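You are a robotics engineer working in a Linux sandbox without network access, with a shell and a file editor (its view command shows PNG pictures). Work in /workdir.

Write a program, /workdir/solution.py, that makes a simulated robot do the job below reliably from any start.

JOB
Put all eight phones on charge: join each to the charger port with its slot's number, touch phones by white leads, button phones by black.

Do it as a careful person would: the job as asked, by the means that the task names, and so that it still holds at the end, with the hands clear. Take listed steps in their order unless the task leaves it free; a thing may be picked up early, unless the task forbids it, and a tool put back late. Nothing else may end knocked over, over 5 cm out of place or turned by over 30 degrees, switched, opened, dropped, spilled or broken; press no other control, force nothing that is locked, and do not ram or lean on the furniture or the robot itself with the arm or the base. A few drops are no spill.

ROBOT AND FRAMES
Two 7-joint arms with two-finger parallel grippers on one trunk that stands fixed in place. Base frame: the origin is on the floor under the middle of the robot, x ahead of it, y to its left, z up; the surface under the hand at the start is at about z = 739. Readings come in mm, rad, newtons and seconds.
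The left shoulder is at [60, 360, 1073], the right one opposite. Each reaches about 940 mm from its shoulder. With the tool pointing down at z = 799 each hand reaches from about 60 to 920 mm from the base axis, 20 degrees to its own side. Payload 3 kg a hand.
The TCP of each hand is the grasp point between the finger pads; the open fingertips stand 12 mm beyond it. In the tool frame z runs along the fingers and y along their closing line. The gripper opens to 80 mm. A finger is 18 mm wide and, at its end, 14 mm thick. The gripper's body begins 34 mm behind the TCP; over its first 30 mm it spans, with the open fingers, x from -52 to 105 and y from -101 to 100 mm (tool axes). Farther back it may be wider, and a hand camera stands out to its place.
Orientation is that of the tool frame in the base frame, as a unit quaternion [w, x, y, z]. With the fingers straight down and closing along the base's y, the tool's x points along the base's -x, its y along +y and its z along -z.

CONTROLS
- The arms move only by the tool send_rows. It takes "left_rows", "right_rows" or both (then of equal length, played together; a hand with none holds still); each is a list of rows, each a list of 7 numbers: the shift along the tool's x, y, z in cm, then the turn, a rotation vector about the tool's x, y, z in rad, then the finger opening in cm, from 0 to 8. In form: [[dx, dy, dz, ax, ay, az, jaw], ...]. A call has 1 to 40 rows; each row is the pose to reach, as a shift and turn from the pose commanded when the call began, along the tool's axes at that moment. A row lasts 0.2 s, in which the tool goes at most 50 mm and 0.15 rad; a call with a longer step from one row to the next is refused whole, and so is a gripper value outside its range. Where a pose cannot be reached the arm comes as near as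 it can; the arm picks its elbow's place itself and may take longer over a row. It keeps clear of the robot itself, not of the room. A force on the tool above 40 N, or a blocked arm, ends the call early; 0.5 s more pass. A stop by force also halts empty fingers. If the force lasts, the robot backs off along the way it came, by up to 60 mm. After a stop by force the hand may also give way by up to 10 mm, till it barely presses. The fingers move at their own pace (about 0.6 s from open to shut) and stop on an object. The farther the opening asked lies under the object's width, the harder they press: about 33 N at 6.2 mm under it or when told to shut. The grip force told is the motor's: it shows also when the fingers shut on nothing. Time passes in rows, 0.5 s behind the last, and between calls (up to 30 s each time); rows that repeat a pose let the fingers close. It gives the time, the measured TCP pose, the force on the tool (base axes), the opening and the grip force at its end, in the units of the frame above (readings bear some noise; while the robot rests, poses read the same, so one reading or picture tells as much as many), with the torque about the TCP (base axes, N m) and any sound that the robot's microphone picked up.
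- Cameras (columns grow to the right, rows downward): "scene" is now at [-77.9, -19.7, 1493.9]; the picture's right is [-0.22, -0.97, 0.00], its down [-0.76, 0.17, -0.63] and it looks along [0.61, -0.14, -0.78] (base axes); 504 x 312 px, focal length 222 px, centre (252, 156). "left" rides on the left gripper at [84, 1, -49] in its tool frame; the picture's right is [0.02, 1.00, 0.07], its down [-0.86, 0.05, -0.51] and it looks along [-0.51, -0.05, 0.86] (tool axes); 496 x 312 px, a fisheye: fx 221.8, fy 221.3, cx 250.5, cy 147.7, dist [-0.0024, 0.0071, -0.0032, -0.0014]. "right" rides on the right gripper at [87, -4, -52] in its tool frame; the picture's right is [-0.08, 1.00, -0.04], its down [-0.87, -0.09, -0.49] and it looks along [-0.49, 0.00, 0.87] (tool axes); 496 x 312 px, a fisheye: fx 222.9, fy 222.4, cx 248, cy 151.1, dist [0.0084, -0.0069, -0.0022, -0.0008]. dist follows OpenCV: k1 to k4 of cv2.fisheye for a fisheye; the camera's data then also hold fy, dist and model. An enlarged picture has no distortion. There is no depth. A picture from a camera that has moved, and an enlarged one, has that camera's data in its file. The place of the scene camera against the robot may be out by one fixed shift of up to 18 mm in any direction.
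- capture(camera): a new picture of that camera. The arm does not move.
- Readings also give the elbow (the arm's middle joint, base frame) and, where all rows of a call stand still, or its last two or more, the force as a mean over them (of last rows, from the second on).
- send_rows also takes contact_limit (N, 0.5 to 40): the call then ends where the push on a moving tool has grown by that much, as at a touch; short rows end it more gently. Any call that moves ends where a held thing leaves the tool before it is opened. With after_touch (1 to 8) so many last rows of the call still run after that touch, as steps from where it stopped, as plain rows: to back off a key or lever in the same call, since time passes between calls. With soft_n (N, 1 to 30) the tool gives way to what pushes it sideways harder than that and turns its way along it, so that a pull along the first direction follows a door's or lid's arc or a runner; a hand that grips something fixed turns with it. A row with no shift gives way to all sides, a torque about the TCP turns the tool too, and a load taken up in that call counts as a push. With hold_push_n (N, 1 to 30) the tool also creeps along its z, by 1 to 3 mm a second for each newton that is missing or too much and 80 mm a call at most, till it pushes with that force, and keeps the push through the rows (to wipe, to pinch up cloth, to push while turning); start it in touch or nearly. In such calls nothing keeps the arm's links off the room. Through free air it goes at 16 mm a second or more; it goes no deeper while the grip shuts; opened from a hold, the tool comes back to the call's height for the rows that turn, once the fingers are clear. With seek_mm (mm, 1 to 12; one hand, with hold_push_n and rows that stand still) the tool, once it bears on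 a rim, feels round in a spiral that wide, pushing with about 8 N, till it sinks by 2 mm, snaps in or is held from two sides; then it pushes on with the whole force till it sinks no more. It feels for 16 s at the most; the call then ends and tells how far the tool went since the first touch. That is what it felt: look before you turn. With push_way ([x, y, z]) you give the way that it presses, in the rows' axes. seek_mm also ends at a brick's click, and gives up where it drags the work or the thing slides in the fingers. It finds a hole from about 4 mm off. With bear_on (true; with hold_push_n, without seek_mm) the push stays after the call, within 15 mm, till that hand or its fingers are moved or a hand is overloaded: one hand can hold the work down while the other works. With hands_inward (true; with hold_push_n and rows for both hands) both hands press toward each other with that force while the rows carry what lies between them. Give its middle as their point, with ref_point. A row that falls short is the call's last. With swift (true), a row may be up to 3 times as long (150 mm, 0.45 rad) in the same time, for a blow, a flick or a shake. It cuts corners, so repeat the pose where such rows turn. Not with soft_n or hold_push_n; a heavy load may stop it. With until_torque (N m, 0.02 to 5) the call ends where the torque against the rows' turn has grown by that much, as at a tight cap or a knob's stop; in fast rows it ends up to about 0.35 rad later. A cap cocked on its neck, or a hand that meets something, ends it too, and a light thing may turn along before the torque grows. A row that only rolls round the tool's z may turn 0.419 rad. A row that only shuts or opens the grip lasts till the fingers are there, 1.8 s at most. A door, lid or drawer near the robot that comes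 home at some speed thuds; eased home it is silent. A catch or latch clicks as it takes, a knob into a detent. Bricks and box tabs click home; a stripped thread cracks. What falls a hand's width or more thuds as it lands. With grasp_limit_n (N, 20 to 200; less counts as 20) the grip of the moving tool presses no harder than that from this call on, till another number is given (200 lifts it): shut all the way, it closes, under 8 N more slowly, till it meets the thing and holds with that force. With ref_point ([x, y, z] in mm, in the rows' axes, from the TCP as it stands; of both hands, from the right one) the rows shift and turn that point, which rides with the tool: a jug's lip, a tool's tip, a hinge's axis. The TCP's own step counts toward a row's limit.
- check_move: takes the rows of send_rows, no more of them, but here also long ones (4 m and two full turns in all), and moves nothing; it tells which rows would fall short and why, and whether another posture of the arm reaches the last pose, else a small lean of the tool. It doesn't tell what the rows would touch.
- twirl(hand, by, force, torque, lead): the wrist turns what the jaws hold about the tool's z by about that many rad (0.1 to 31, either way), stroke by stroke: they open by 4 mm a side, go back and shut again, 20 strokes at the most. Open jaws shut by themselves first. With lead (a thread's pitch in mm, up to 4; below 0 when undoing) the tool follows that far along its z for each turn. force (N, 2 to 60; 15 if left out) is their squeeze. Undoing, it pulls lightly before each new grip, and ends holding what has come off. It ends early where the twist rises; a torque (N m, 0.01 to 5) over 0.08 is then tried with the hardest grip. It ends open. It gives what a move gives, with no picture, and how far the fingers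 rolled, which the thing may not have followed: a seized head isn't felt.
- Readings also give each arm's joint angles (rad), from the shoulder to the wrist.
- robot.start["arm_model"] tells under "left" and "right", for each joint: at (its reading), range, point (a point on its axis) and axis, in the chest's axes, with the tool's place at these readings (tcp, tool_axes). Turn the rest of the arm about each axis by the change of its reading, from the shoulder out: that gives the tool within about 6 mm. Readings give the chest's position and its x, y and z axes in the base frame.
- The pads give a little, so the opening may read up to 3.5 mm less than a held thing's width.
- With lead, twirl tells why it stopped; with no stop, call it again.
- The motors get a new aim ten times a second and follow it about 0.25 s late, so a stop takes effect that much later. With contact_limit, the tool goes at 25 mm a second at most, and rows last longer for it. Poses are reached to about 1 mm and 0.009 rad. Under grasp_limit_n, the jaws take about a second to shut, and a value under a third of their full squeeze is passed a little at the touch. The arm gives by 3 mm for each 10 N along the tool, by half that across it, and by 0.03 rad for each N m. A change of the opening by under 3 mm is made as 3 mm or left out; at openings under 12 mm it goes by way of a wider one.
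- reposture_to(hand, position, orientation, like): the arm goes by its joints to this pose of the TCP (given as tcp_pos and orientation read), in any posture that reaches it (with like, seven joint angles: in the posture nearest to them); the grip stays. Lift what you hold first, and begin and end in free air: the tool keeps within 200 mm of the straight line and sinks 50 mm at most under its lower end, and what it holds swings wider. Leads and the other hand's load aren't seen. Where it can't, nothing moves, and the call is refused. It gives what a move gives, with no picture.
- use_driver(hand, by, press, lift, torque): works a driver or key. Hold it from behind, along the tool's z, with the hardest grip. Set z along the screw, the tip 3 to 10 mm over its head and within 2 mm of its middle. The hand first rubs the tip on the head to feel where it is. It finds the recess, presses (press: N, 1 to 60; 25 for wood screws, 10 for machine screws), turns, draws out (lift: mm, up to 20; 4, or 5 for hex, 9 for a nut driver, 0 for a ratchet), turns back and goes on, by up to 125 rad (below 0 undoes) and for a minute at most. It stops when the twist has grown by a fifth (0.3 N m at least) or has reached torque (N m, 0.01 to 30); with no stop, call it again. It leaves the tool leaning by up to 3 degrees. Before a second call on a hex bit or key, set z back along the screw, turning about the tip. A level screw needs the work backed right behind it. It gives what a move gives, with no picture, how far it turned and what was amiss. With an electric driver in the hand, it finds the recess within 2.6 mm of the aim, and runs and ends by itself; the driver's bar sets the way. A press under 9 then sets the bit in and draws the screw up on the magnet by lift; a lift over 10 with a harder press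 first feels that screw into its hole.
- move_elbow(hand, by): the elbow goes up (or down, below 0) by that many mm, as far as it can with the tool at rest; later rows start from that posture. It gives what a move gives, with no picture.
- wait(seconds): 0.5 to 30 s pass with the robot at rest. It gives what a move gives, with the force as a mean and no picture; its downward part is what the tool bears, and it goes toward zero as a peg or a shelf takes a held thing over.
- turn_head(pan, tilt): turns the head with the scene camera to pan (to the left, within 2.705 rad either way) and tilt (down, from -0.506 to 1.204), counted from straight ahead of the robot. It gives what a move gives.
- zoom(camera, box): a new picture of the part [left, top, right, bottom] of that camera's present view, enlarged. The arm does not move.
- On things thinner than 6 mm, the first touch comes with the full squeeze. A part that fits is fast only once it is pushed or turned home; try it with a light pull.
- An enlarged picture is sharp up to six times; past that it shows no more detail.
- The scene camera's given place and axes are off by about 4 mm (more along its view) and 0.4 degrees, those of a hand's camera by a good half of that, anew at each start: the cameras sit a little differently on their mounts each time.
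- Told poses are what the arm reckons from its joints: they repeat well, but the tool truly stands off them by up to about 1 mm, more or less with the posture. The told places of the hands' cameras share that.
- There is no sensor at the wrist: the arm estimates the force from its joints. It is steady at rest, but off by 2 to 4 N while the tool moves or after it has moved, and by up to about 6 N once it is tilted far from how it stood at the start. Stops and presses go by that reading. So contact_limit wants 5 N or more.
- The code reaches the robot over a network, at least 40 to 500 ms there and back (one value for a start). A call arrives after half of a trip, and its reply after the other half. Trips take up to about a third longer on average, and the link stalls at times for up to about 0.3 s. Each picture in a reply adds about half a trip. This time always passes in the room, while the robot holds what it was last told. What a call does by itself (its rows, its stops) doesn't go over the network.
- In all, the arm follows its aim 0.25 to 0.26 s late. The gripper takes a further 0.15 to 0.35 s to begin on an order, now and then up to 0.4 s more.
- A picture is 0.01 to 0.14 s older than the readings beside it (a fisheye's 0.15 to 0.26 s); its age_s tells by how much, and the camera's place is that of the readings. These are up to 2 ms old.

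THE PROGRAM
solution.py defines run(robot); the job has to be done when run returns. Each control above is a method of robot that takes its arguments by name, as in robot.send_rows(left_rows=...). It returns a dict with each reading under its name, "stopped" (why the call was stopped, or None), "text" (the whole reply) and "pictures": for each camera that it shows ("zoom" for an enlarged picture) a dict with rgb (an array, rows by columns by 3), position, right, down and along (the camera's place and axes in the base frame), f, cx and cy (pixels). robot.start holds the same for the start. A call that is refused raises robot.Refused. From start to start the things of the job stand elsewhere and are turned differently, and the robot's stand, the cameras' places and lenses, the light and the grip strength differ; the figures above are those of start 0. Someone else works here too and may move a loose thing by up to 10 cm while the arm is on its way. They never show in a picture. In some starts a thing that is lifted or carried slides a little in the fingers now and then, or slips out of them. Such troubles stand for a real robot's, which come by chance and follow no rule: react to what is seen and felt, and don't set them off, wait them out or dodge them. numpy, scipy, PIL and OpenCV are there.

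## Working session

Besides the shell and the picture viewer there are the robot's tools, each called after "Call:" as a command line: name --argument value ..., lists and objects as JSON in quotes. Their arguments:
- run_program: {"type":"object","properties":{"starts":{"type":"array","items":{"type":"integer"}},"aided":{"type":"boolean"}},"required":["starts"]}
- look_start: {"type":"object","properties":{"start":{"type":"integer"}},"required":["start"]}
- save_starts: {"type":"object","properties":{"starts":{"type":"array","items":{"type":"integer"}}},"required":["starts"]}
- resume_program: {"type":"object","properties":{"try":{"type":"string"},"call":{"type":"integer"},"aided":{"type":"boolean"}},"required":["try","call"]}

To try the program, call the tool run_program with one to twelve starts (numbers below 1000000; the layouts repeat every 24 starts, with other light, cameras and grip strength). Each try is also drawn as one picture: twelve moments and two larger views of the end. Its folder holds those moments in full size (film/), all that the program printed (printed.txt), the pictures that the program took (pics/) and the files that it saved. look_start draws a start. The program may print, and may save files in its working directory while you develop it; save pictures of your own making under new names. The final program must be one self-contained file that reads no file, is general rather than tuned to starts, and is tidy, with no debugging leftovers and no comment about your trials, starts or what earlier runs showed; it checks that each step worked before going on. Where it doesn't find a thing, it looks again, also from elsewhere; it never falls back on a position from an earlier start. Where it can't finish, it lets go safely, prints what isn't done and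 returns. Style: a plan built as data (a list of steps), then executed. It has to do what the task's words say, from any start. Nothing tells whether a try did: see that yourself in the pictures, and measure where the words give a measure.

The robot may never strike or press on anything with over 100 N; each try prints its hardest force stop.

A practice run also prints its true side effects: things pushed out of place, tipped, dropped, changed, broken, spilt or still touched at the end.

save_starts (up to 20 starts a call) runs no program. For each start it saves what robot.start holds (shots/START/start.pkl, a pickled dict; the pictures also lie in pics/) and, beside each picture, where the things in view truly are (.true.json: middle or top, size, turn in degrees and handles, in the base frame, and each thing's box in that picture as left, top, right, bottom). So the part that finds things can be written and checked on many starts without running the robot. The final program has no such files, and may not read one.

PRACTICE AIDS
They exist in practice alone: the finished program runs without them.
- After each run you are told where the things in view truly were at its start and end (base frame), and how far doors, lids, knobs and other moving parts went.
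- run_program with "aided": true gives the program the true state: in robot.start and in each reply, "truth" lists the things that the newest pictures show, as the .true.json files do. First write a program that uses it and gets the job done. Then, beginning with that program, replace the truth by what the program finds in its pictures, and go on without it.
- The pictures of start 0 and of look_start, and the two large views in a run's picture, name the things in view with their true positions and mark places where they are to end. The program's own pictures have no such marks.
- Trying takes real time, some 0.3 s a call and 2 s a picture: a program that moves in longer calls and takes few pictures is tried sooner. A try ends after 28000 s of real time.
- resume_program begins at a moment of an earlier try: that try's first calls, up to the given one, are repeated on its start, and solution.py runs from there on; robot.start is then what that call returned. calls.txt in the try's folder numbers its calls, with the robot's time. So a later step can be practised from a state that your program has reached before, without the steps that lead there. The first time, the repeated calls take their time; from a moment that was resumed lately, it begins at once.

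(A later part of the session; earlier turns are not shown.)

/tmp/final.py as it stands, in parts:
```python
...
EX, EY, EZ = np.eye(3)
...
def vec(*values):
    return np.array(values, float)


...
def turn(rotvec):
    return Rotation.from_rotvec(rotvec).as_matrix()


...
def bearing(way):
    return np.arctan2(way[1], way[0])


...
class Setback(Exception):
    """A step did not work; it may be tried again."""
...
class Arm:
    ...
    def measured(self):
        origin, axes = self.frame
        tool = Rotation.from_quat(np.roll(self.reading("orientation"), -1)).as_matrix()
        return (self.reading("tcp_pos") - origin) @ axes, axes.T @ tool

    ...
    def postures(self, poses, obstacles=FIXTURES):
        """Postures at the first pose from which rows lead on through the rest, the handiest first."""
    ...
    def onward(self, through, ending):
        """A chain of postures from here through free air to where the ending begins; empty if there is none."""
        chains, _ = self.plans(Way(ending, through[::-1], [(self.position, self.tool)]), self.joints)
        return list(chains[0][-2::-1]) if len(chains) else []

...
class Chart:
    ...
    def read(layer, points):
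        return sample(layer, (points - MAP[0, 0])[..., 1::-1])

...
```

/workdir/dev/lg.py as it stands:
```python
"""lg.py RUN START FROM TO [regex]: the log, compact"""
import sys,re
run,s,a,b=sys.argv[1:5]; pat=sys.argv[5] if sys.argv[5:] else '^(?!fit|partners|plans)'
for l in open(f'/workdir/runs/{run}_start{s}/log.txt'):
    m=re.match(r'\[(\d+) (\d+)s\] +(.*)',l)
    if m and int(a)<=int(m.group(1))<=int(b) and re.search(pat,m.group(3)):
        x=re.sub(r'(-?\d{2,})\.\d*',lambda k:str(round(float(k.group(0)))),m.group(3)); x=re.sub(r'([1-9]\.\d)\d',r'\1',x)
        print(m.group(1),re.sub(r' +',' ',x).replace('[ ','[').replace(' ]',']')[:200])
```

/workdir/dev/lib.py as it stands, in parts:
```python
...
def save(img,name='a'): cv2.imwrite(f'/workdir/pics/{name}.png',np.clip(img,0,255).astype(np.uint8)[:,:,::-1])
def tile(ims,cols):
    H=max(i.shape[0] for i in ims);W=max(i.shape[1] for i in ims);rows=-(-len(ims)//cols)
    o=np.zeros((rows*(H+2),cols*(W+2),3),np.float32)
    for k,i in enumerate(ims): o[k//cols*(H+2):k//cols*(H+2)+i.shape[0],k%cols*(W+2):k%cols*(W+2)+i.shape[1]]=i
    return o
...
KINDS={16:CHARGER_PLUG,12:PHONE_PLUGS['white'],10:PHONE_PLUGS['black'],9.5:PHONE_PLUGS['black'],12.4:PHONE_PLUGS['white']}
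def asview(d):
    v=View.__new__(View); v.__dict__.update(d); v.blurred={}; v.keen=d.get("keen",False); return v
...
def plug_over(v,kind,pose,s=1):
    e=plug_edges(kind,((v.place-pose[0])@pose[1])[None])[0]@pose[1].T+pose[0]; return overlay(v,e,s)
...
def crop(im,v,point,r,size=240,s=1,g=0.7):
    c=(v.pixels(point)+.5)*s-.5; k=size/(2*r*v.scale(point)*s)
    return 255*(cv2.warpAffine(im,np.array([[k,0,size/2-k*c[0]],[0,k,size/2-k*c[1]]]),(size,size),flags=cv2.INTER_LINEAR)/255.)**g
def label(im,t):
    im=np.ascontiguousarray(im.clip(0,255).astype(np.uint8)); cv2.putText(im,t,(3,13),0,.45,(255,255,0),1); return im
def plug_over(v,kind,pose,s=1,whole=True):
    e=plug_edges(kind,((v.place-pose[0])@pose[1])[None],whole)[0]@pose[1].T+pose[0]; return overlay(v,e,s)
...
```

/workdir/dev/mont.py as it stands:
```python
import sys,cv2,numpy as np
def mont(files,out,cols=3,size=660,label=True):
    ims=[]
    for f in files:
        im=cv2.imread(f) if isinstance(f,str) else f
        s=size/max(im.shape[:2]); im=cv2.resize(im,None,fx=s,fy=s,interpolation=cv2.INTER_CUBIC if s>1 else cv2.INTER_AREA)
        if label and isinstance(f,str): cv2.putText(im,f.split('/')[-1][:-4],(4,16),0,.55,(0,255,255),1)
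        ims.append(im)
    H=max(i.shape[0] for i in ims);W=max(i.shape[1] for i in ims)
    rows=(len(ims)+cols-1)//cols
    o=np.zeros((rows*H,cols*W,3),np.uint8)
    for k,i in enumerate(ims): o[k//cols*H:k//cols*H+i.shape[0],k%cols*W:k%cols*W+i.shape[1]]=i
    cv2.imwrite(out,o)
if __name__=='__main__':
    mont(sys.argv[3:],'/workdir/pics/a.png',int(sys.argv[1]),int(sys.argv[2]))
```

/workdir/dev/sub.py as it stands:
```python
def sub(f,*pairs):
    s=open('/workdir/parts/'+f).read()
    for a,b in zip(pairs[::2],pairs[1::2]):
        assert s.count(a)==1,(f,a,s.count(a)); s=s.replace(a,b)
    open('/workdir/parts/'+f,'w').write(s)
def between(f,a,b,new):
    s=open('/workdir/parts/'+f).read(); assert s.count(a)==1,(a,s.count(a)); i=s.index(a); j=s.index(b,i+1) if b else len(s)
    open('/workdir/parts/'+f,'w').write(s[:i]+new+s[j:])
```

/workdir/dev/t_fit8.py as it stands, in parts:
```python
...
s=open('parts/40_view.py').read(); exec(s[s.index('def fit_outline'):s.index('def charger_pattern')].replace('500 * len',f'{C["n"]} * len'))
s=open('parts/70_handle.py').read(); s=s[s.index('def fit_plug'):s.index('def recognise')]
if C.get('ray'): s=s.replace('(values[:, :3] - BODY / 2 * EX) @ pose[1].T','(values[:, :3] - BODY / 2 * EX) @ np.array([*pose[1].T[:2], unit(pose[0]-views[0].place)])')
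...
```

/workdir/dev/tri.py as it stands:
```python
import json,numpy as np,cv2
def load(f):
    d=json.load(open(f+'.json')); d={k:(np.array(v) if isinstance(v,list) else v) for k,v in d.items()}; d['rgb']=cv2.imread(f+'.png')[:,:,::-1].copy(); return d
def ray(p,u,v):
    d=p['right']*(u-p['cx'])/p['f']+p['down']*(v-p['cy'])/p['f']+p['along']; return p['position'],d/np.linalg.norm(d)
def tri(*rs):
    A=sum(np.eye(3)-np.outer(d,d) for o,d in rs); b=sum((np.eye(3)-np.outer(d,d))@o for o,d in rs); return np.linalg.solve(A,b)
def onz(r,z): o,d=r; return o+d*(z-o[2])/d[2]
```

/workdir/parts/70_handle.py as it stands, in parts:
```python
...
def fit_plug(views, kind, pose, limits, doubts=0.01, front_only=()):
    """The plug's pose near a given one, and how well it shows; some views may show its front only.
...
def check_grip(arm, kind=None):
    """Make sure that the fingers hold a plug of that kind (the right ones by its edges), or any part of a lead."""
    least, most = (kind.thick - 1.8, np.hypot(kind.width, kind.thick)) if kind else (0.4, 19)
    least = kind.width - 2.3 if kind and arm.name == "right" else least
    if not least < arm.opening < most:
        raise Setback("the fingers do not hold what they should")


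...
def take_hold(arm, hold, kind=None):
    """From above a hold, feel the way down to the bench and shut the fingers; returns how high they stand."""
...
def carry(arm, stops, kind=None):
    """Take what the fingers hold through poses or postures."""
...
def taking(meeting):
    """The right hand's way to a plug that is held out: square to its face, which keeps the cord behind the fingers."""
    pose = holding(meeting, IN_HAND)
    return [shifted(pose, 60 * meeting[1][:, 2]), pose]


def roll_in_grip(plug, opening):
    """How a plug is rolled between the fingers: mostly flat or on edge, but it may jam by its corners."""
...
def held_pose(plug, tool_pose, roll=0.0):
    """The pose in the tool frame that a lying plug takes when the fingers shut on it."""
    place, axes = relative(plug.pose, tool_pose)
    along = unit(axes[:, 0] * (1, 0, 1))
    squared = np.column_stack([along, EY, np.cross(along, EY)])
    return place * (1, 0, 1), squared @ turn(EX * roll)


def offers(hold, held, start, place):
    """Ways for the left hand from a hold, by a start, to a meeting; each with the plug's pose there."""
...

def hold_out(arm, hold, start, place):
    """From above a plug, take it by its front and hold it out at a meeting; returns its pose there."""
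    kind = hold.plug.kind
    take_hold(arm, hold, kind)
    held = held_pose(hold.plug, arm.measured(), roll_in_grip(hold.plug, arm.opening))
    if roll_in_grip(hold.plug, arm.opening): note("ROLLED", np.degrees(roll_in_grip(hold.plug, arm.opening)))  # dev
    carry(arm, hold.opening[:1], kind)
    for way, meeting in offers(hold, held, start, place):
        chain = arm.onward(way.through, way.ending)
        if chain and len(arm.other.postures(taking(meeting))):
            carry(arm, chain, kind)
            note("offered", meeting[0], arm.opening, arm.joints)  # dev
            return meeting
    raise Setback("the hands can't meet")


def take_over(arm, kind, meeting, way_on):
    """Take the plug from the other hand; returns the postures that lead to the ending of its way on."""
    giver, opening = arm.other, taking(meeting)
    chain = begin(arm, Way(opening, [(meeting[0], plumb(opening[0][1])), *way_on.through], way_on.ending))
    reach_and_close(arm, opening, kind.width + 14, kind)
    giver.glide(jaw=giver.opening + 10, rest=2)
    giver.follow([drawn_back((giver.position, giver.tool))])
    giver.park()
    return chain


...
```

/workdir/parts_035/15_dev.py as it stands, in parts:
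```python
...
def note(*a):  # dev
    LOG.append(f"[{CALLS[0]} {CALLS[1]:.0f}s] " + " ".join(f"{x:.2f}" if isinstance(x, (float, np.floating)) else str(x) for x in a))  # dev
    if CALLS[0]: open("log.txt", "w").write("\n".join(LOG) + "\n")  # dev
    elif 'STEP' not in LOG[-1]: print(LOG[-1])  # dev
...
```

Call:
resume_program --try "035_start68" --call 870

```text
start 68: the program ran to its end; ended at 1411 s after 19 calls; force stops 0; side effects: none; picture: runs/041_start68/film.png
truly, at the start (base frame, mm): charging lead middle [427.0, 264.0, 739.0]; charger plug middle [441.0, 156.0, 741.0], turned -161.0 degrees; phone plug middle [481.0, 166.0, 740.0], turned -160.0 degrees; charging lead middle [544.0, 240.0, 738.0]; charger plug middle [548.0, 129.0, 741.0], turned -167.0 degrees; phone plug middle [589.0, 140.0, 740.0], turned -167.0 degrees; charging lead middle [509.0, -492.0, 738.0]; charger plug middle [460.0, -393.0, 741.0], turned 16.0 degrees; phone plug middle [500.0, -382.0, 740.0], turned 16.0 degrees; charging lead middle [572.0, -463.0, 738.0]; charger plug middle [546.0, -356.0, 741.0], turned 3.0 degrees; phone plug middle [588.0, -355.0, 740.0], turned 3.0 degrees; charging lead middle [275.0, 90.0, 738.0]; charger plug middle [279.0, -21.0, 741.0], turned -167.0 degrees; phone plug middle [320.0, -14.0, 741.0], turned -167.0 degrees; charging lead middle [374.0, 211.0, 738.0]
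truly, at the end (base frame, mm): charging lead middle [422.0, 262.0, 738.0]; charger plug middle [440.0, 155.0, 741.0], turned -157.0 degrees; phone plug middle [481.0, 166.0, 740.0], turned -160.0 degrees; charging lead middle [544.0, 240.0, 738.0]; charger plug middle [548.0, 129.0, 741.0], turned -167.0 degrees; phone plug middle [589.0, 140.0, 740.0], turned -167.0 degrees; charging lead middle [509.0, -492.0, 738.0]; charger plug middle [460.0, -393.0, 741.0], turned 16.0 degrees; phone plug middle [500.0, -382.0, 740.0], turned 16.0 degrees; charging lead middle [572.0, -463.0, 738.0]; charger plug middle [546.0, -356.0, 741.0], turned 3.0 degrees; phone plug middle [588.0, -355.0, 740.0], turned 3.0 degrees; charging lead middle [479.0, -251.0, 832.0]; charger plug middle [417.0, -216.0, 778.0], turned -89.0 degrees; phone plug middle [510.0, -240.0, 872.0], turned -178.0 degrees; charging lead middle [464.0, -210.0, 842.0]
```

```bash
cd /workdir && cat runs/041_start68/log.txt | cut -c1-150; grep -n "STEP" runs/035_start56/log.txt | tail -8; grep -h -E "ROLLED" runs/035_start*/log.txt | wc -l;  grep -E "ROLLED" -B1 -A4 runs/035_start*/log.txt | grep -E "ROLLED|closed|offered" | cut -c15-100
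```

```text
[873 1334s] no route 20 [-1.12  1.13  1.29  2.62 -1.94  0.34 -0.53] [-0.75 -0.45  0.    2.25  0.    1.35  0.  ]
[873 1334s] no route 20 [-1.12  1.13  1.29  2.62 -1.94  0.34 -0.53] [-0.75 -0.45  0.    2.25  0.    1.35  0.  ]
[873 1334s] no route 12 [-1.12  1.13  1.29  2.62 -1.94  0.34 -0.53] [-0.75 -0.45  0.    2.25  0.    1.35  0.  ]
[881 1379s] HOOKED [-41.57  23.83  87.93] [-1.29  0.53 -2.5 ]
[883 1384s] HOOKED [  4.33   8.81 144.93] [-0.09  0.5  -3.2 ]
[885 1393s] HOOKED [-40.75 100.03  62.23] [0.81 0.28 1.4 ]
[888 1411s] out [-65.52 112.81 341.83]
974:[1841 3320s] STEP connect 2
1067:[2054 3695s] STEP connect 1
1154:[2257 4058s] STEP connect 1
1345:[2497 4416s] STEP connect 1
1357:[2520 4458s] STEP connect 1
1367:[2549 4506s] STEP connect 1
1377:[2578 4555s] STEP connect 1
1387:[2607 4603s] STEP withdraw
32
50/log.txt-[1309 2237s] closed left 12.50 7.00 25.7 [-0.19  0.12  0.3 ]
50/log.txt:[1309 2237s] ROLLED -90.00
50/log.txt-[1316 2250s] offered [-120.    -20.33  230.  ] 7.00 [-0.33 -0.96  1.63  2.7
50/log.txt-[1321 2261s] closed right 12.50 12.10 26.6 [ 1.45  2.04 -1.6 ]
56/log.txt-[695 1222s] closed left 16 8.30 32.6 [-1.7  -0.09  0.1 ]
56/log.txt:[695 1222s] ROLLED -90.00
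56/log.txt-[1699 3060s] closed left 16 16.90 32.3 [-0.29  2.    1.7 ]
56/log.txt:[1699 3060s] ROLLED 21.00
56/log.txt-[1711 3080s] offered [-120.   20.  435.] 16.90 [ 0.32 -0.59  0.35  2.57  1.
56/log.txt-[1716 3093s] closed right 16 15.10 32.4 [-0.7  1.2  0.2]
56/log.txt-[2292 4109s] closed left 12.50 13.00 32.2 [0.21 2.   0.7 ]
56/log.txt:[2292 4109s] ROLLED -24.00
56/log.txt-[2303 4127s] offered [-120.     10.94  230.  ] 11.70 [-0.35  0.5   0.85  2.
56/log.txt-[2308 4139s] closed right 12.50 13.80 32.1 [ 2.1   0.99 -2.  ]
62/log.txt-[1441 1974s] closed left 12.50 7.10 38.3 [2.91 2.09 0.1 ]
62/log.txt:[1441 1974s] ROLLED -90.00
62/log.txt-[1448 1984s] offered [-120.    103.71  230.  ] 7.10 [-0.75 -0.84  1.63  2.6
62/log.txt-[1454 1996s] closed right 12.50 11.70 38.1 [-0.  -0.5  0.5]
63/log.txt-[1367 2098s] closed left 12.50 7.20 30.7 [1.31 0.48 0.6 ]
63/log.txt:[1367 2098s] ROLLED -90.00
63/log.txt-[1374 2109s] offered [-120.     47.94  230.  ] 7.20 [-0.07 -1.12  1.59  2.7
64/log.txt-[1429 1956s] closed left 16 16.90 30.3 [-0.32  2.08  1.5 ]
64/log.txt:[1429 1956s] ROLLED 27.00
64/log.txt-[1441 1973s] offered [-120.    152.73  435.  ] 16.90 [ 0.18 -0.31  0.39  2.
64/log.txt-[1446 1983s] closed right 16 15.10 31.4 [-1.84  0.31 -0.8 ]
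64/log.txt-[1734 2396s] closed left 12.50 7.20 31.3 [ 1.27  0.34 -0.3 ]
64/log.txt:[1734 2396s] ROLLED 90.00
64/log.txt-[1741 2406s] offered [-120.    152.73  230.  ] 7.20 [-0.69  0.71  1.62  2.5
64/log.txt-[1747 2419s] closed right 12.50 11.80 30.6 [-0.93  1.21 -0.4 ]
64/log.txt-[1950 2713s] closed left 12.50 7.20 30.8 [-0.32  0.17  0.4 ]
64/log.txt:[1950 2713s] ROLLED 90.00
64/log.txt-[1957 2724s] offered [-120.    152.73  230.  ] 7.20 [-0.68  0.21  1.55  2.4
65/log.txt-[1000 1512s] closed left 12.50 7.20 33.6 [-0.31 -0.08 -1.5 ]
65/log.txt:[1000 1512s] ROLLED -90.00
65/log.txt-[1007 1522s] offered [-120.     84.53  230.  ] 7.20 [-0.15 -1.16  1.64  2.7
65/log.txt-[1441 2194s] closed left 12.50 7.20 34.3 [ 0.74  0.44 -1.5 ]
65/log.txt:[1441 2194s] ROLLED -90.00
65/log.txt-[1448 2205s] offered [-120.     84.53  230.  ] 7.20 [-0.15 -1.06  1.62  2.7
65/log.txt-[1454 2218s] closed right 12.50 11.50 33.8 [-2.53  2.3   4.2 ]
65/log.txt-[1694 2605s] closed left 12.50 7.20 33.6 [-0.87  0.37 -2.3 ]
65/log.txt:[1694 2605s] ROLLED 90.00
65/log.txt-[1701 2616s] offered [-120.     84.53  230.  ] 7.20 [-0.15 -1.09  1.64  2.7
66/log.txt-[732 1069s] closed left 16 16.10 36.7 [-0.13 -0.91  1.7 ]
66/log.txt:[732 1069s] ROLLED -45.00
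66/log.txt-[744 1086s] offered [-120.    137.51  435.  ] 16.10 [-0.28  0.43  0.75  2.0
66/log.txt-[1433 2126s] closed left 12.50 7.00 36.8 [1.3 0.1 2.9]
66/log.txt:[1433 2126s] ROLLED 90.00
66/log.txt-[1440 2137s] offered [-120.    137.51  230.  ] 7.00 [-0.75  0.47  1.69  2.5
66/log.txt-[1446 2149s] closed right 12.50 11.70 36.6 [-4.28  2.17  4.6 ]
67/log.txt-[1344 2126s] closed left 12.50 7.20 30.6 [-0.16 -0.32 -1.5 ]
67/log.txt:[1344 2126s] ROLLED 90.00
67/log.txt-[1351 2140s] offered [-120.   78.  230.] 7.20 [-0.45 -0.74  1.8   2.64  1.2
67/log.txt-[1357 2153s] closed right 12.50 11.80 31.1 [-3.5   0.71 -0.4 ]
67/log.txt-[1589 2514s] closed left 12.50 7.20 31.0 [-0.32 -0.74 -0.2 ]
67/log.txt:[1589 2514s] ROLLED -90.00
67/log.txt-[1596 2526s] offered [-120.   78.  230.] 7.20 [-0.78  0.63  1.88  2.61 -1.7
68/log.txt-[267 400s] closed left 9.50 11.50 40.8 [ 1.5   0.17 -2.1 ]
68/log.txt:[267 400s] ROLLED 45.00
68/log.txt-[274 411s] offered [-120.   65.  230.] 11.50 [-0.17 -0.78  1.39  2.71  2.14
68/log.txt-[1658 2490s] closed left 12.50 7.00 40.6 [ 0.99 -0.62 -2.  ]
68/log.txt:[1658 2490s] ROLLED -90.00
68/log.txt-[1665 2503s] offered [-120.     82.78  230.  ] 7.00 [-0.12 -1.06  1.64  2.7
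68/log.txt-[1671 2516s] closed right 12.50 11.80 41.0 [-1.41 -0.47  2.  ]
68/log.txt-[1873 2832s] closed left 12.50 7.00 40.9 [ 1.77 -1.54 -2.  ]
68/log.txt:[1873 2832s] ROLLED 90.00
68/log.txt-[1880 2844s] offered [-120.     82.78  230.  ] 7.00 [-0.13 -1.12  1.68  2.7
68/log.txt-[1886 2857s] closed right 12.50 11.50 40.5 [-1.08  0.82  4.2 ]
69/log.txt-[66 94s] closed left 16 15.00 41.5 [-0.74 -0.33 -2.  ]
69/log.txt:[66 94s] ROLLED -54.00
69/log.txt-[81 115s] offered [-120.     26.59  435.  ] 15.20 [ 0.11  0.17  0.36  2.37 
69/log.txt-[316 471s] closed left 16 8.30 41.1 [-1.65 -1.34 -2.  ]
69/log.txt:[316 471s] ROLLED -90.00
69/log.txt-[328 488s] offered [-120.     26.59  435.  ] 8.30 [ 0.08 -0.85  0.94  2.52 
69/log.txt-[333 498s] closed right 16 15.00 40.6 [-3.42 -0.95  3.3 ]
69/log.txt-[1010 1511s] closed left 12.50 7.10 41.2 [ 0.39 -3.06 -0.7 ]
69/log.txt:[1010 1511s] ROLLED 90.00
69/log.txt-[1017 1522s] offered [-120.     26.59  230.  ] 6.90 [-0.28 -0.99  1.62  2.7
69/log.txt-[1626 2506s] closed left 12.50 6.90 40.8 [ 0.52  1.15 -1.3 ]
69/log.txt:[1626 2506s] ROLLED 90.00
69/log.txt-[1633 2518s] offered [-120.     26.59  230.  ] 6.90 [-0.28 -0.95  1.61  2.7
69/log.txt-[1638 2529s] closed right 12.50 11.70 41.2 [-1.28 -1.68  2.2 ]
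70/log.txt-[765 1117s] closed left 9.50 11.80 38.7 [ 0.37  0.33 -1.6 ]
70/log.txt:[765 1117s] ROLLED 45.00
70/log.txt-[771 1125s] offered [-120.  155.  230.] 8.50 [-0.26  0.23  1.11  2.29  0.34
70/log.txt-[1805 2619s] closed left 12.50 11.50 38.0 [0.19 1.32 0.5 ]
70/log.txt:[1805 2619s] ROLLED -54.00
70/log.txt-[1815 2632s] offered [-120.    214.43  230.  ] 11.50 [ 0.09  0.94  0.37  1.
70/log.txt-[1864 2715s] closed left 12.50 7.00 37.9 [-0.16 -0.51  0.  ]
70/log.txt:[1864 2715s] ROLLED -90.00
70/log.txt-[1871 2726s] offered [-120.    214.43  230.  ] 7.00 [-0.64 -0.96  1.79  2.4
70/log.txt-[2080 3038s] closed left 12.50 7.00 38.2 [-0.47  1.97 -0.4 ]
70/log.txt:[2080 3038s] ROLLED 90.00
70/log.txt-[2087 3049s] offered [-120.    214.43  230.  ] 7.00 [-0.69 -0.58  1.48  2.5
70/log.txt-[2311 3377s] closed left 12.50 7.00 37.7 [ 0.28  1.43 -0.8 ]
70/log.txt:[2311 3377s] ROLLED 90.00
70/log.txt-[2318 3388s] offered [-120.    214.43  230.  ] 7.00 [-0.77 -0.64  1.94  2.5
70/log.txt-[2324 3400s] closed right 12.50 11.80 37.9 [ 3.64 -5.11 -0.9 ]
71/log.txt-[158 265s] closed left 9.50 12.00 29.1 [-0.29  1.92  0.5 ]
71/log.txt:[158 265s] ROLLED 45.00
71/log.txt-[165 277s] offered [-120.   65.  230.] 12.00 [ 0.81  0.02  0.44  2.45  1.58
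71/log.txt-[171 292s] closed right 9.50 9.00 29.3 [ 1.44 -1.18 -3.9 ]
71/log.txt-[791 1340s] closed left 9.50 11.80 29.0 [-0.29  2.02  0.2 ]
71/log.txt:[791 1340s] ROLLED 45.00
71/log.txt-[797 1351s] offered [-120.    146.85  230.  ] 8.70 [ 0.39 -0.29  0.67  2.69
71/log.txt-[803 1365s] closed right 9.50 12.90 28.8 [ 0.36 -2.42 -4.1 ]
71/log.txt-[1265 2165s] closed left 12.50 7.30 29.0 [-0.35  2.62  1.9 ]
71/log.txt:[1265 2165s] ROLLED 90.00
71/log.txt-[1272 2177s] offered [-120.    146.85  230.  ] 7.30 [-0.15 -1.07  1.61  2.7
71/log.txt-[1278 2191s] closed right 12.50 11.80 28.9 [-0.79 -1.66 -3.6 ]
71/log.txt-[1725 2947s] closed left 12.50 7.30 28.5 [-0.13  1.31  1.4 ]
71/log.txt:[1725 2947s] ROLLED 90.00
71/log.txt-[1732 2959s] offered [-120.    146.85  230.  ] 7.30 [-0.15 -1.09  1.62  2.7
71/log.txt-[1738 2972s] closed right 12.50 12.00 29.1 [-1.1  -3.54 -2.2 ]
```

```bash
cd /workdir && python - <<'EOF'
import glob,re,collections
C=collections.defaultdict(list)
for f in sorted(glob.glob('runs/035_start*/log.txt')):
    L=open(f).read().split('\n'); s=f.split('/')[1][9:]
    for i,l in enumerate(L):
        m=re.search(r'\[(\d+) .*closed right (\S+) (\S+)',l)
        if m and m[2]!='None':
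            C[m[2]].append(float(m[3]))
            if float(m[3])>float(m[2]):
                prev=[x for x in L[:i] if 'closed left' in x or 'offered' in x][-2:]
                lies=[x for x in L[:i] if ' lies ' in x][-1]
                nxt=[]
                for x in L[i:]:
                    if 'probe' in x or 'ASKEW' in x: nxt.append(x.split()[2])
                    if 'SEATED' in x or 'SETBACK' in x: nxt.append(x.split()[2]); break
                print(s,m[1],m[2],m[3],prev[0].split()[5],prev[1].split(']')[2].split()[0],lies.split('[')[-1],nxt)
for k,v in C.items(): print(k,len(v),sorted(v)[:4],sorted(v)[-8:])
EOF
```

```text
56 2308 12.50 13.80 13.00 11.70 -143.67   24.49  -22.58] ['probe', 'probe', 'probe', 'probe', 'probe', 'probe', 'probe', 'probe', 'probe', 'SETBACK']
68 280 9.50 10.00 11.50 11.50 98.57 -1.26 26.89] ['probe', 'SEATED']
70 1821 12.50 12.60 11.50 11.50  91.74   0.68 -36.88] ['SETBACK']
71 803 9.50 12.90 11.80 8.70 137.51  20.11 -19.54] ['probe', 'probe', 'probe', 'SEATED']
16 99 [15.0, 15.0, 15.0, 15.0] [15.3, 15.3, 15.3, 15.3, 15.4, 15.4, 15.4, 15.4]
9.50 49 [8.1, 8.5, 8.5, 8.5] [8.9, 9.0, 9.0, 9.0, 9.0, 9.0, 10.0, 12.9]
12.50 48 [11.5, 11.5, 11.5, 11.5] [12.1, 12.1, 12.1, 12.1, 12.2, 12.2, 12.6, 13.8]
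```

```bash
cd /workdir && python - <<'EOF'
exec(open('dev/sub.py').read())
between('70_handle.py','def hold_out(arm','\n\ndef take_over','''def hold_out(arm, hold, start, place):
    """From above a plug, take it by its front and hold it out at a meeting; returns its pose there."""
    def offer(roll, from_bench):
        if roll: note("ROLLED", np.degrees(roll))  # dev
        for way, meeting in offers(hold, held_pose(hold.plug, taken, roll), start, place):
            chain = arm.onward(way.through if from_bench else [], way.ending)
            if chain and len(arm.other.postures(taking(meeting))):
                carry(arm, chain, kind)
                note("offered", meeting[0], arm.opening, arm.joints)  # dev
                return meeting
        raise Setback("the hands can't meet")

    kind = hold.plug.kind
    take_hold(arm, hold, kind)
    taken, opening = arm.measured(), arm.opening
    carry(arm, hold.opening[:1], kind)
    pose = offer(roll_in_grip(hold.plug, opening), True)
    settled = arm.opening < opening - 0.8
    if settled: note("SETTLED")  # dev
    return offer(np.pi / 2 * (arm.opening < kind.thick + 1), False) if settled else pose
''')
sub('70_handle.py','''    least = kind.width - 2.3 if kind and arm.name == "right" else least
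''','''    if kind and arm.name == "right":
        least, most = kind.width - 2.3, most if kind.pin_round else kind.width + 0.2
''')
EOF
python dev/lg.py 035 64 540 760 'lies|closed|probe|fit|ASKEW|SEATED|SETBACK|RESIGHT|no snap|CAUGHT' | cut -c1-130 | head -70
```

```text
541 fit 541 16 0.42 [1.0 0.37 0.] [-70 11 4.2]
541 fit 541 9.5 0.52 [1.1 0.15 -0.] [-70 9.5 2.4]
549 fit 547 16 0.28 [0.39 -0.97 -1.1] [-10 3.0 4.5]
549 fit 547 16 0.29 [-0.08 0.7 -0.18] [-0.95 -0.37 0.7]
549 fit 547 9.5 0.43 [0.85 -1.3 -0.6] [85 0.85 9.0]
549 fit 547 9.5 0.50 [-0.25 0.02 0.77] [1.7 11 -1.5]
549 lies black 9.5 0.97 is 9.5 0.29 0.50 [-84 113 5.1] [128 19 17]
554 closed left 9.5 8.7 31 [1.4 1.9 -0.2]
568 closed right 9.5 8.8 31 [-0.76 0.52 0.1]
586 fit 585 9.5 0.71 [-2.4 1.6 0.] [0. 0. -1.7]
586 fit 585 9.5 0.68 [-0.05 -0.22 -3.5] [0. -9.6 0.14]
589 fit 588 9.5 0.71 [1.2 -0.47 0.] [0. 0. -0.32]
589 fit 588 9.5 0.59 [0.32 -0.01 -0.09] [-0. -1.9 -0.06]
592 probe (0, 0) 4.9 [-0.09 -0.11 1.] [-0.26 -0.17 -4.9]
607 fit 606 9.5 0.53 [-4.8 -0.68 0.] [0. 0. -2.9]
607 fit 606 9.5 0.53 [-2.2 0.32 5.0] [-0. -0. -0.1]
607 no snap, sunk 21 21 [-0.25 0.11 -21]
610 fit 609 9.5 0.64 [-1.5 -0.05 0.] [0. 0. -4.0]
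610 fit 609 9.5 0.57 [0.19 -0.02 -0.49] [-0. 4.0 -0.21]
614 fit 613 9.5 0.50 [-3.2 -0.06 -0.] [0. 0. 1.9]
614 fit 613 9.5 0.49 [0.02 0.09 1.2] [-0. -0.81 -0.07]
617 fit 616 9.5 0.48 [-3.5 -0.78 0.] [0. 0. 2.1]
617 fit 616 9.5 0.53 [1.1 -0.04 2.8] [0. -1.3 0.86]
617 RESIGHT [0. 0. 0.]
620 fit 619 9.5 0.50 [-3.6 -0.45 0.] [0. 0. 2.3]
620 fit 619 9.5 0.55 [1.3 -0.05 2.7] [-0. -1.2 0.86]
620 RESIGHT [2.2 -1.0 2.4]
623 fit 622 9.5 0.44 [-1.1 0.08 0.] [0. 0. 0.48]
623 fit 622 9.5 0.53 [-1.1 0.15 1.4] [-0. 4.2 0.]
623 RESIGHT [0. 0. 0.]
629 probe (0, 0) 5.5 [-0.19 -1.0 -0.1] [-0.18 0.17 -5.5]
647 fit 646 9.5 0.44 [1.5 0.34 0.] [0. 0. -2.0]
647 fit 646 9.5 0.51 [-1.3 0.15 5.3] [-0. -2.6 0.12]
647 no snap, sunk 17 17 [-0.55 0.41 -17]
650 fit 649 9.5 0.47 [-2.2 0.28 0.] [0. 0. -0.05]
650 fit 649 9.5 0.43 [0.08 0.02 -2.5] [-0. -3.1 -0.43]
654 fit 653 9.5 0.55 [-7.7 0.22 0.] [0. 0. -1.5]
654 fit 653 9.5 0.60 [-0.9 0.05 -0.4] [0. -12 -0.06]
654 ASKEW [90 45 144] 0.36
658 fit 657 9.5 0.43 [-7.9 0.67 0.] [0. 0. 1.1]
658 fit 657 9.5 0.44 [-0.04 0.06 4.5] [-0. 2.5 -0.04]
661 fit 660 9.5 0.42 [-4.2 0.94 0.] [0. 0. -0.83]
661 fit 660 9.5 0.52 [-1.7 -0.06 2.9] [0. -1.3 -0.32]
661 RESIGHT [0. 0. 0.]
664 fit 663 9.5 0.43 [-4.0 0.61 0.] [0. 0. -0.85]
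664 fit 663 9.5 0.53 [-1.6 -0.09 3.3] [-0. -2.0 -0.01]
664 RESIGHT [0. 0. 0.]
667 fit 666 9.5 0.50 [-7.8 0.67 0.] [0. 0. -0.19]
667 fit 666 9.5 0.55 [0.07 -0.16 3.5] [-0. -1.6 0.09]
667 RESIGHT [2.7 -0.54 7.4]
673 probe (1.3, 0) 4.2 [0.01 -0.1 0.8] [0.79 -0.11 -4.2]
690 fit 689 9.5 0.43 [0.16 0.01 0.] [0. 0. 1.5]
690 fit 689 9.5 0.52 [-1.2 -0. 0.32] [0. -5.6 0.]
690 no snap, sunk 15 15 [0.97 -0.25 -15]
693 fit 692 9.5 0.44 [-1.7 0.51 -0.] [0. 0. -0.75]
693 fit 692 9.5 0.48 [-0.52 0.02 -1.5] [0. 9.5 -0.09]
697 fit 696 9.5 0.60 [-6.0 0.6 0.] [0. 0. -5.0]
697 fit 696 9.5 0.58 [-0.47 -0.24 3.4] [0. 8.0 0.17]
700 fit 699 9.5 0.47 [5.9 1.4 0.] [0. 0. -6.3]
700 fit 699 9.5 0.48 [0.52 -0.07 -0.92] [-0. 3.3 -0.24]
700 RESIGHT [0. 0. 0.]
703 fit 702 9.5 0.42 [6.6 1.6 0.] [0. 0. -6.4]
703 fit 702 9.5 0.47 [0.56 -0.01 -0.96] [0. 3.7 -0.78]
703 RESIGHT [0. 0. 0.]
706 fit 705 9.5 0.41 [6.7 1.7 0.] [0. 0. -6.8]
706 fit 705 9.5 0.47 [-0.29 -0.04 1.0] [0. -3.3 -0.16]
706 RESIGHT [0. 0. 0.]
712 probe (-1.3, 0) 4.4 [-0.23 -0.63 0.4] [-1.0 -0.21 -4.4]
728 fit 727 9.5 0.49 [-1.3 -0.99 0.] [0. 0. 2.8]
728 fit 727 9.5 0.54 [-0.57 -0.09 1.8] [0. -0.1 0.01]
```

```bash
cd /workdir && python dev/lg.py 035 70 755 1000 'lies|closed|probe|fit|ASKEW|SEATED|SETBACK|RESIGHT|no snap|CAUGHT' | cut -c1-130 | head -70
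```

```text
760 fit 758 16 0.29 [-3.2 0.16 -0.4] [-86 6.9 6.1]
760 fit 758 16 0.29 [-2.2 0.38 -0.2] [-0.13 1.3 4.2]
760 fit 758 9.5 0.41 [-4.2 -0.41 -1.7] [23 17 3.6]
760 fit 758 9.5 0.44 [0.5 -2.9 -3.7] [94 8.8 -4.8]
760 lies black 9.5 0.96 is 9.5 0.29 0.44 [-83 116 -0.12] [144 26 133]
765 closed left 9.5 12 39 [0.37 0.33 -1.6]
778 SETBACK the fingers met something on their way to the plug
800 fit 800 16 0.39 [1.5 -0.84 -0.] [-55 -0.79 -2.9]
800 fit 800 9.5 0.40 [1.3 -0.92 -0.] [-11 2.6 -1.8]
801 fit 801 16 0.31 [0.71 0.78 -0.] [-7.3 -0.29 4.2]
801 fit 801 9.5 0.24 [4.9 3.7 0.] [-4.5 0.6 -0.05]
809 fit 807 16 0.28 [-5.2 -2.1 3.0] [-81 -9.9 5.6]
809 fit 807 16 0.27 [-1.2 -2.9 0.41] [0.77 0.14 4.8]
809 fit 807 9.5 0.36 [-0.82 -0.89 1.4] [-4.4 -3.8 7.5]
809 fit 807 9.5 0.36 [0.09 -0.54 2.0] [-0. -0.15 -0.07]
809 lies black 9.5 0.90 is 9.5 0.27 0.36 [-111 144 8.6] [144 -2.5 -15]
814 closed left 9.5 8.9 37 [-0.25 0.58 -1.1]
828 closed right 9.5 8.1 38 [3.7 -3.4 -3.5]
846 fit 845 9.5 0.67 [-4.6 -0.78 0.] [0. 0. 1.4]
846 fit 845 9.5 0.72 [2.0 0.18 3.0] [0. 13 -0.32]
849 fit 848 9.5 0.75 [0.14 -0.11 0.] [0. 0. -0.11]
849 fit 848 9.5 0.74 [-0.34 0.04 -0.59] [-0. 6.9 0.11]
849 RESIGHT [2.6 0.11 0.61]
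853 fit 852 9.5 0.69 [-2.4 0.96 0.] [0. 0. -3.0]
853 fit 852 9.5 0.71 [1.6 0.12 -0.14] [-0. 8.8 -0.86]
853 RESIGHT [3.8 0.77 1.1]
853 ASKEW [94 132 155] 0.50
857 fit 856 9.5 0.69 [-5.7 -0.71 0.] [0. 0. 2.1]
857 fit 856 9.5 0.67 [-0.52 -0.45 -0.07] [-0. -14 0.06]
860 fit 859 9.5 0.68 [1.5 0.07 0.] [0. 0. -0.48]
860 fit 859 9.5 0.62 [-1.6 -0.03 0.41] [-0. -1.3 0.01]
866 probe (0, 0) 2.7 [0.09 -1.1 6.4] [-0.46 -0.02 -2.7]
877 no snap, sunk 4.0 4.0 [0.25 -0.14 -4.0]
880 fit 879 9.5 0.68 [0.53 0.08 0.] [0. 0. 0.04]
880 fit 879 9.5 0.68 [-0.56 -0.04 2.2] [0. -11 -0.02]
880 CAUGHT
883 probe (0, 0) 0.22 [0.81 1.0 9.9] [0.15 -0.56 -0.22]
893 no snap, sunk 1.1 1.1 [-0.01 -0.8 -1.1]
896 fit 895 9.5 0.72 [-0.21 1.1 0.] [0. 0. -3.0]
896 fit 895 9.5 0.70 [0.2 0.06 -2.7] [-0. -5.1 -0.21]
900 fit 899 9.5 0.70 [-0.84 0.73 0.] [0. 0. -1.5]
900 fit 899 9.5 0.70 [-0.07 -0.1 3.7] [-0. 2.9 0.08]
900 ASKEW [84 132 147] 0.49
904 fit 903 9.5 0.64 [-5.4 -0.89 0.] [0. 0. 1.6]
904 fit 903 9.5 0.70 [0.51 0.09 5.1] [-0. 12 0.04]
907 fit 906 9.5 0.72 [-0.71 1.3 0.] [0. 0. -3.6]
907 fit 906 9.5 0.73 [-2.2 -0.28 4.5] [-0. -4.0 0.07]
907 RESIGHT [2.4 0.16 1.5]
910 fit 909 9.5 0.74 [2.7 -1.4 0.] [0. 0. 1.2]
910 fit 909 9.5 0.67 [-0.52 0.01 -0.4] [-0. 0.03 -0.02]
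910 RESIGHT [-0.37 0.87 -2.0]
913 fit 912 9.5 0.73 [-0.13 0.11 0.] [0. 0. 0.88]
913 fit 912 9.5 0.70 [-0.32 -0.35 0.44] [0. -0.17 0.86]
919 probe (-1.3, 0) 4.5 [-0.84 1.6 2.2] [-1.1 -0.52 -4.5]
936 fit 935 9.5 0.69 [-1.2 0.76 0.] [0. 0. -0.53]
936 fit 935 9.5 0.54 [0.93 -0.05 0.19] [-0. 4.4 0.5]
936 no snap, sunk 14 14 [-1.2 -0.04 -14]
939 fit 938 9.5 0.74 [0.06 -0.46 0.] [0. 0. 1.7]
939 fit 938 9.5 0.72 [-0.22 0.04 -1.9] [-0. 0.35 0.27]
943 fit 942 9.5 0.73 [0.6 0.66 0.] [0. 0. 0.17]
943 fit 942 9.5 0.71 [0.55 -0.22 -0.25] [0. -1.4 0.41]
946 fit 945 9.5 0.71 [5.1 -0.15 0.] [0. 0. -2.0]
946 fit 945 9.5 0.68 [-1.1 0.09 -0.16] [-0. -7.5 -0.65]
946 RESIGHT [-3.5 1.2 -3.6]
949 fit 948 9.5 0.74 [-4.9 0.13 -0.] [0. 0. -0.06]
949 fit 948 9.5 0.70 [0.16 0. 0.58] [0. 3.0 0.03]
949 RESIGHT [1.9 -0.15 4.7]
952 fit 951 9.5 0.72 [-0.37 1.1 0.] [0. 0. -2.6]
952 fit 951 9.5 0.73 [-1.1 0.06 0.77] [-0. -1.4 -0.28]
958 probe (0, 1.3) 4.2 [0.39 -1.0 1.2] [0.26 1.5 -4.2]
```

```bash
cd /workdir && cat > dev/t_lie2.py <<'EOF'
exec(open('/workdir/dev/lib.py').read())
import multiprocessing as mp
cv2.setNumThreads(1)
note=lambda *a:None
def cases(run,w):
    out=[]
    for f in sorted(glob.glob(f'/workdir/runs/{run}_start*/log.txt')):
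        r=f.split('/')[-2]; L=open(f).read().split('\n')
        for i,l in enumerate(L):
            if ' lies ' in l and f'is {w}' in l: out.append((r,int(L[i-1].split()[3])))
    return out
def rest(kind,pitch): return max(kind.thick/2*np.cos(pitch), kind.pin*np.sin(pitch)+kind.pin_thick/2*np.cos(pitch))
def one(case):
    r,c,tag=case
    *vs,w,found,pose,lim=[asview(t) if isinstance(t,dict) else t for t in pickle.load(open(f'/workdir/runs/{r}/lie{tag}_{c}.pkl','rb'))]
    kind=KINDS[w]; yaw=bearing(found[1][:,0]); res=[fit_plug(vs,kind,pose,lim)]
    for pitch in (0,0.3,0.6):
        p=vec(*found[0][:2],rest(kind,pitch)+0.7),turn(EZ*yaw)@turn(EY*pitch)
        p,s=fit_plug(vs,kind,p,vec(7,6,3.3,1.57,0.2,0.15))
        res.append(fit_plug(vs,kind,p,vec(2,2,2.3,1.57,0.15,0.06)))
    return r,c,res
if __name__=='__main__':
    cs=[(*c,10) for c in cases('035','9.50')]+[(*c,12) for c in cases('035','12.50')]
    with mp.Pool(2) as p: out=p.map(one,cs,2)
    pickle.dump((cs,out),open('/tmp/lie2.pkl','wb'))
    for (r,c,res),k in zip(out,cs):
        b=max(res,key=lambda x:x[1]); e=lambda p:np.degrees(Rotation.from_matrix(p[1]).as_euler('ZYX'))[1]
        if abs(e(b[0])-e(res[0][0]))>6 or np.linalg.norm(b[0][0]-res[0][0][0])>2: print(r[9:],c,k[2],' | '.join(f'{s:.2f} p{e(p):.0f} z{p[0][2]:.1f} d{np.linalg.norm((p[0]-res[0][0][0])[:2]):.1f}' for p,s in res))
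    print(len(out))
EOF
time python dev/t_lie2.py
```

```text
56 865 10 0.51 p13 z4.6 d0.0 | 0.53 p23 z2.7 d2.1 | 0.53 p23 z3.0 d1.6 | 0.48 p28 z4.2 d0.6
63 360 10 0.42 p2 z4.5 d0.0 | 0.45 p7 z2.1 d1.9 | 0.42 p-1 z4.8 d0.2 | 0.32 p33 z6.3 d1.3
63 804 10 0.40 p-7 z4.0 d0.0 | 0.45 p1 z0.4 d3.5 | 0.41 p6 z0.4 d1.0 | 0.31 p30 z9.0 d0.4
64 933 10 0.44 p10 z4.9 d0.0 | 0.44 p10 z4.8 d0.1 | 0.48 p21 z6.0 d0.5 | 0.48 p21 z6.0 d0.5
65 162 10 0.41 p-4 z4.1 d0.0 | 0.43 p-0 z2.4 d1.6 | 0.41 p-1 z4.9 d0.2 | 0.34 p39 z6.6 d1.6
65 547 10 0.43 p7 z4.1 d0.0 | 0.46 p9 z1.6 d2.4 | 0.44 p11 z2.3 d0.4 | 0.35 p35 z3.5 d2.4
66 829 10 0.45 p4 z1.2 d0.0 | 0.47 p-7 z3.5 d1.0 | 0.42 p2 z2.6 d0.7 | 0.35 p32 z5.3 d1.8
67 159 10 0.41 p5 z2.9 d0.0 | 0.48 p5 z-0.3 d0.8 | 0.46 p8 z0.2 d0.6 | 0.35 p21 z3.9 d0.4
68 158 10 0.48 p4 z3.3 d0.0 | 0.56 p6 z0.8 d1.9 | 0.52 p4 z1.9 d0.5 | 0.36 p37 z6.1 d1.0
69 402 10 0.37 p-4 z4.1 d0.0 | 0.46 p-2 z1.3 d2.2 | 0.40 p1 z2.2 d0.6 | 0.32 p40 z7.0 d1.4
69 830 10 0.42 p3 z4.9 d0.0 | 0.43 p12 z1.8 d0.8 | 0.43 p11 z4.5 d0.8 | 0.35 p35 z12.5 d3.2
70 152 10 0.41 p1 z4.6 d0.0 | 0.50 p5 z-1.1 d4.6 | 0.44 p10 z0.4 d1.3 | 0.37 p42 z5.3 d2.1
70 807 10 0.36 p-2 z8.6 d0.0 | 0.43 p27 z5.2 d3.5 | 0.47 p39 z3.2 d5.5 | 0.47 p39 z3.2 d5.5
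71 354 10 0.47 p3 z4.6 d0.0 | 0.50 p3 z3.2 d1.5 | 0.50 p3 z3.2 d1.5 | 0.37 p35 z5.2 d2.1
56 2285 12 0.42 p24 z6.5 d0.0 | 0.39 p8 z3.9 d1.9 | 0.60 p38 z4.7 d1.7 | 0.60 p38 z4.7 d1.7
63 1360 12 0.43 p5 z4.8 d0.0 | 0.51 p7 z0.5 d0.5 | 0.51 p7 z0.5 d0.5 | 0.41 p15 z4.8 d0.7
64 1727 12 0.50 p1 z5.9 d0.0 | 0.50 p1 z5.9 d0.0 | 0.51 p10 z5.2 d1.2 | 0.41 p28 z9.4 d1.2
67 1337 12 0.51 p-0 z6.3 d0.0 | 0.50 p-0 z6.4 d0.0 | 0.51 p8 z5.7 d1.4 | 0.42 p32 z8.7 d2.0
67 1582 12 0.46 p7 z4.8 d0.0 | 0.51 p9 z2.9 d2.2 | 0.49 p9 z2.8 d2.2 | 0.44 p18 z4.1 d0.3
70 1607 12 0.49 p16 z1.3 d0.0 | 0.55 p4 z-0.1 d0.5 | 0.55 p10 z-1.1 d0.2 | 0.50 p18 z-1.0 d0.2
70 1798 12 0.50 p1 z1.7 d0.0 | 0.56 p-2 z0.3 d2.0 | 0.53 p6 z1.3 d0.3 | 0.40 p39 z0.9 d0.5
102
real	1m59.902s
user	3m52.891s
sys	0m1.543s
```

```bash
cd /workdir && cat > dev/v_lie2.py <<'EOF'
exec(open('/workdir/dev/lib.py').read())
cs,out=pickle.load(open('/tmp/lie2.pkl','rb')); ims=[]
for a in sys.argv[1:]:
    s,c=a.split(':')
    for (r,cc,tag),(_,_,res) in zip(cs,out):
        if r.endswith('t'+s) and cc==int(c):
            *vs,w,found,pose,lim=[asview(t) if isinstance(t,dict) else t for t in pickle.load(open(f'/workdir/runs/{r}/lie{tag}_{c}.pkl','rb'))]
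            b=max(res[1:],key=lambda x:x[1]); mid=found[0]-8*found[1][:,0]
            for v in vs:
                ims.append(label(crop(v.picture['rgb'],v,mid,27,250),a))
                for p in (res[0][0],b[0]): ims.append(crop(plug_over(v,KINDS[w],p),v,mid,27,250))
save(tile(ims,6))
EOF
python dev/v_lie2.py 70:807 56:2285 64:547 70:152 68:158
```

```text
(no output)
```

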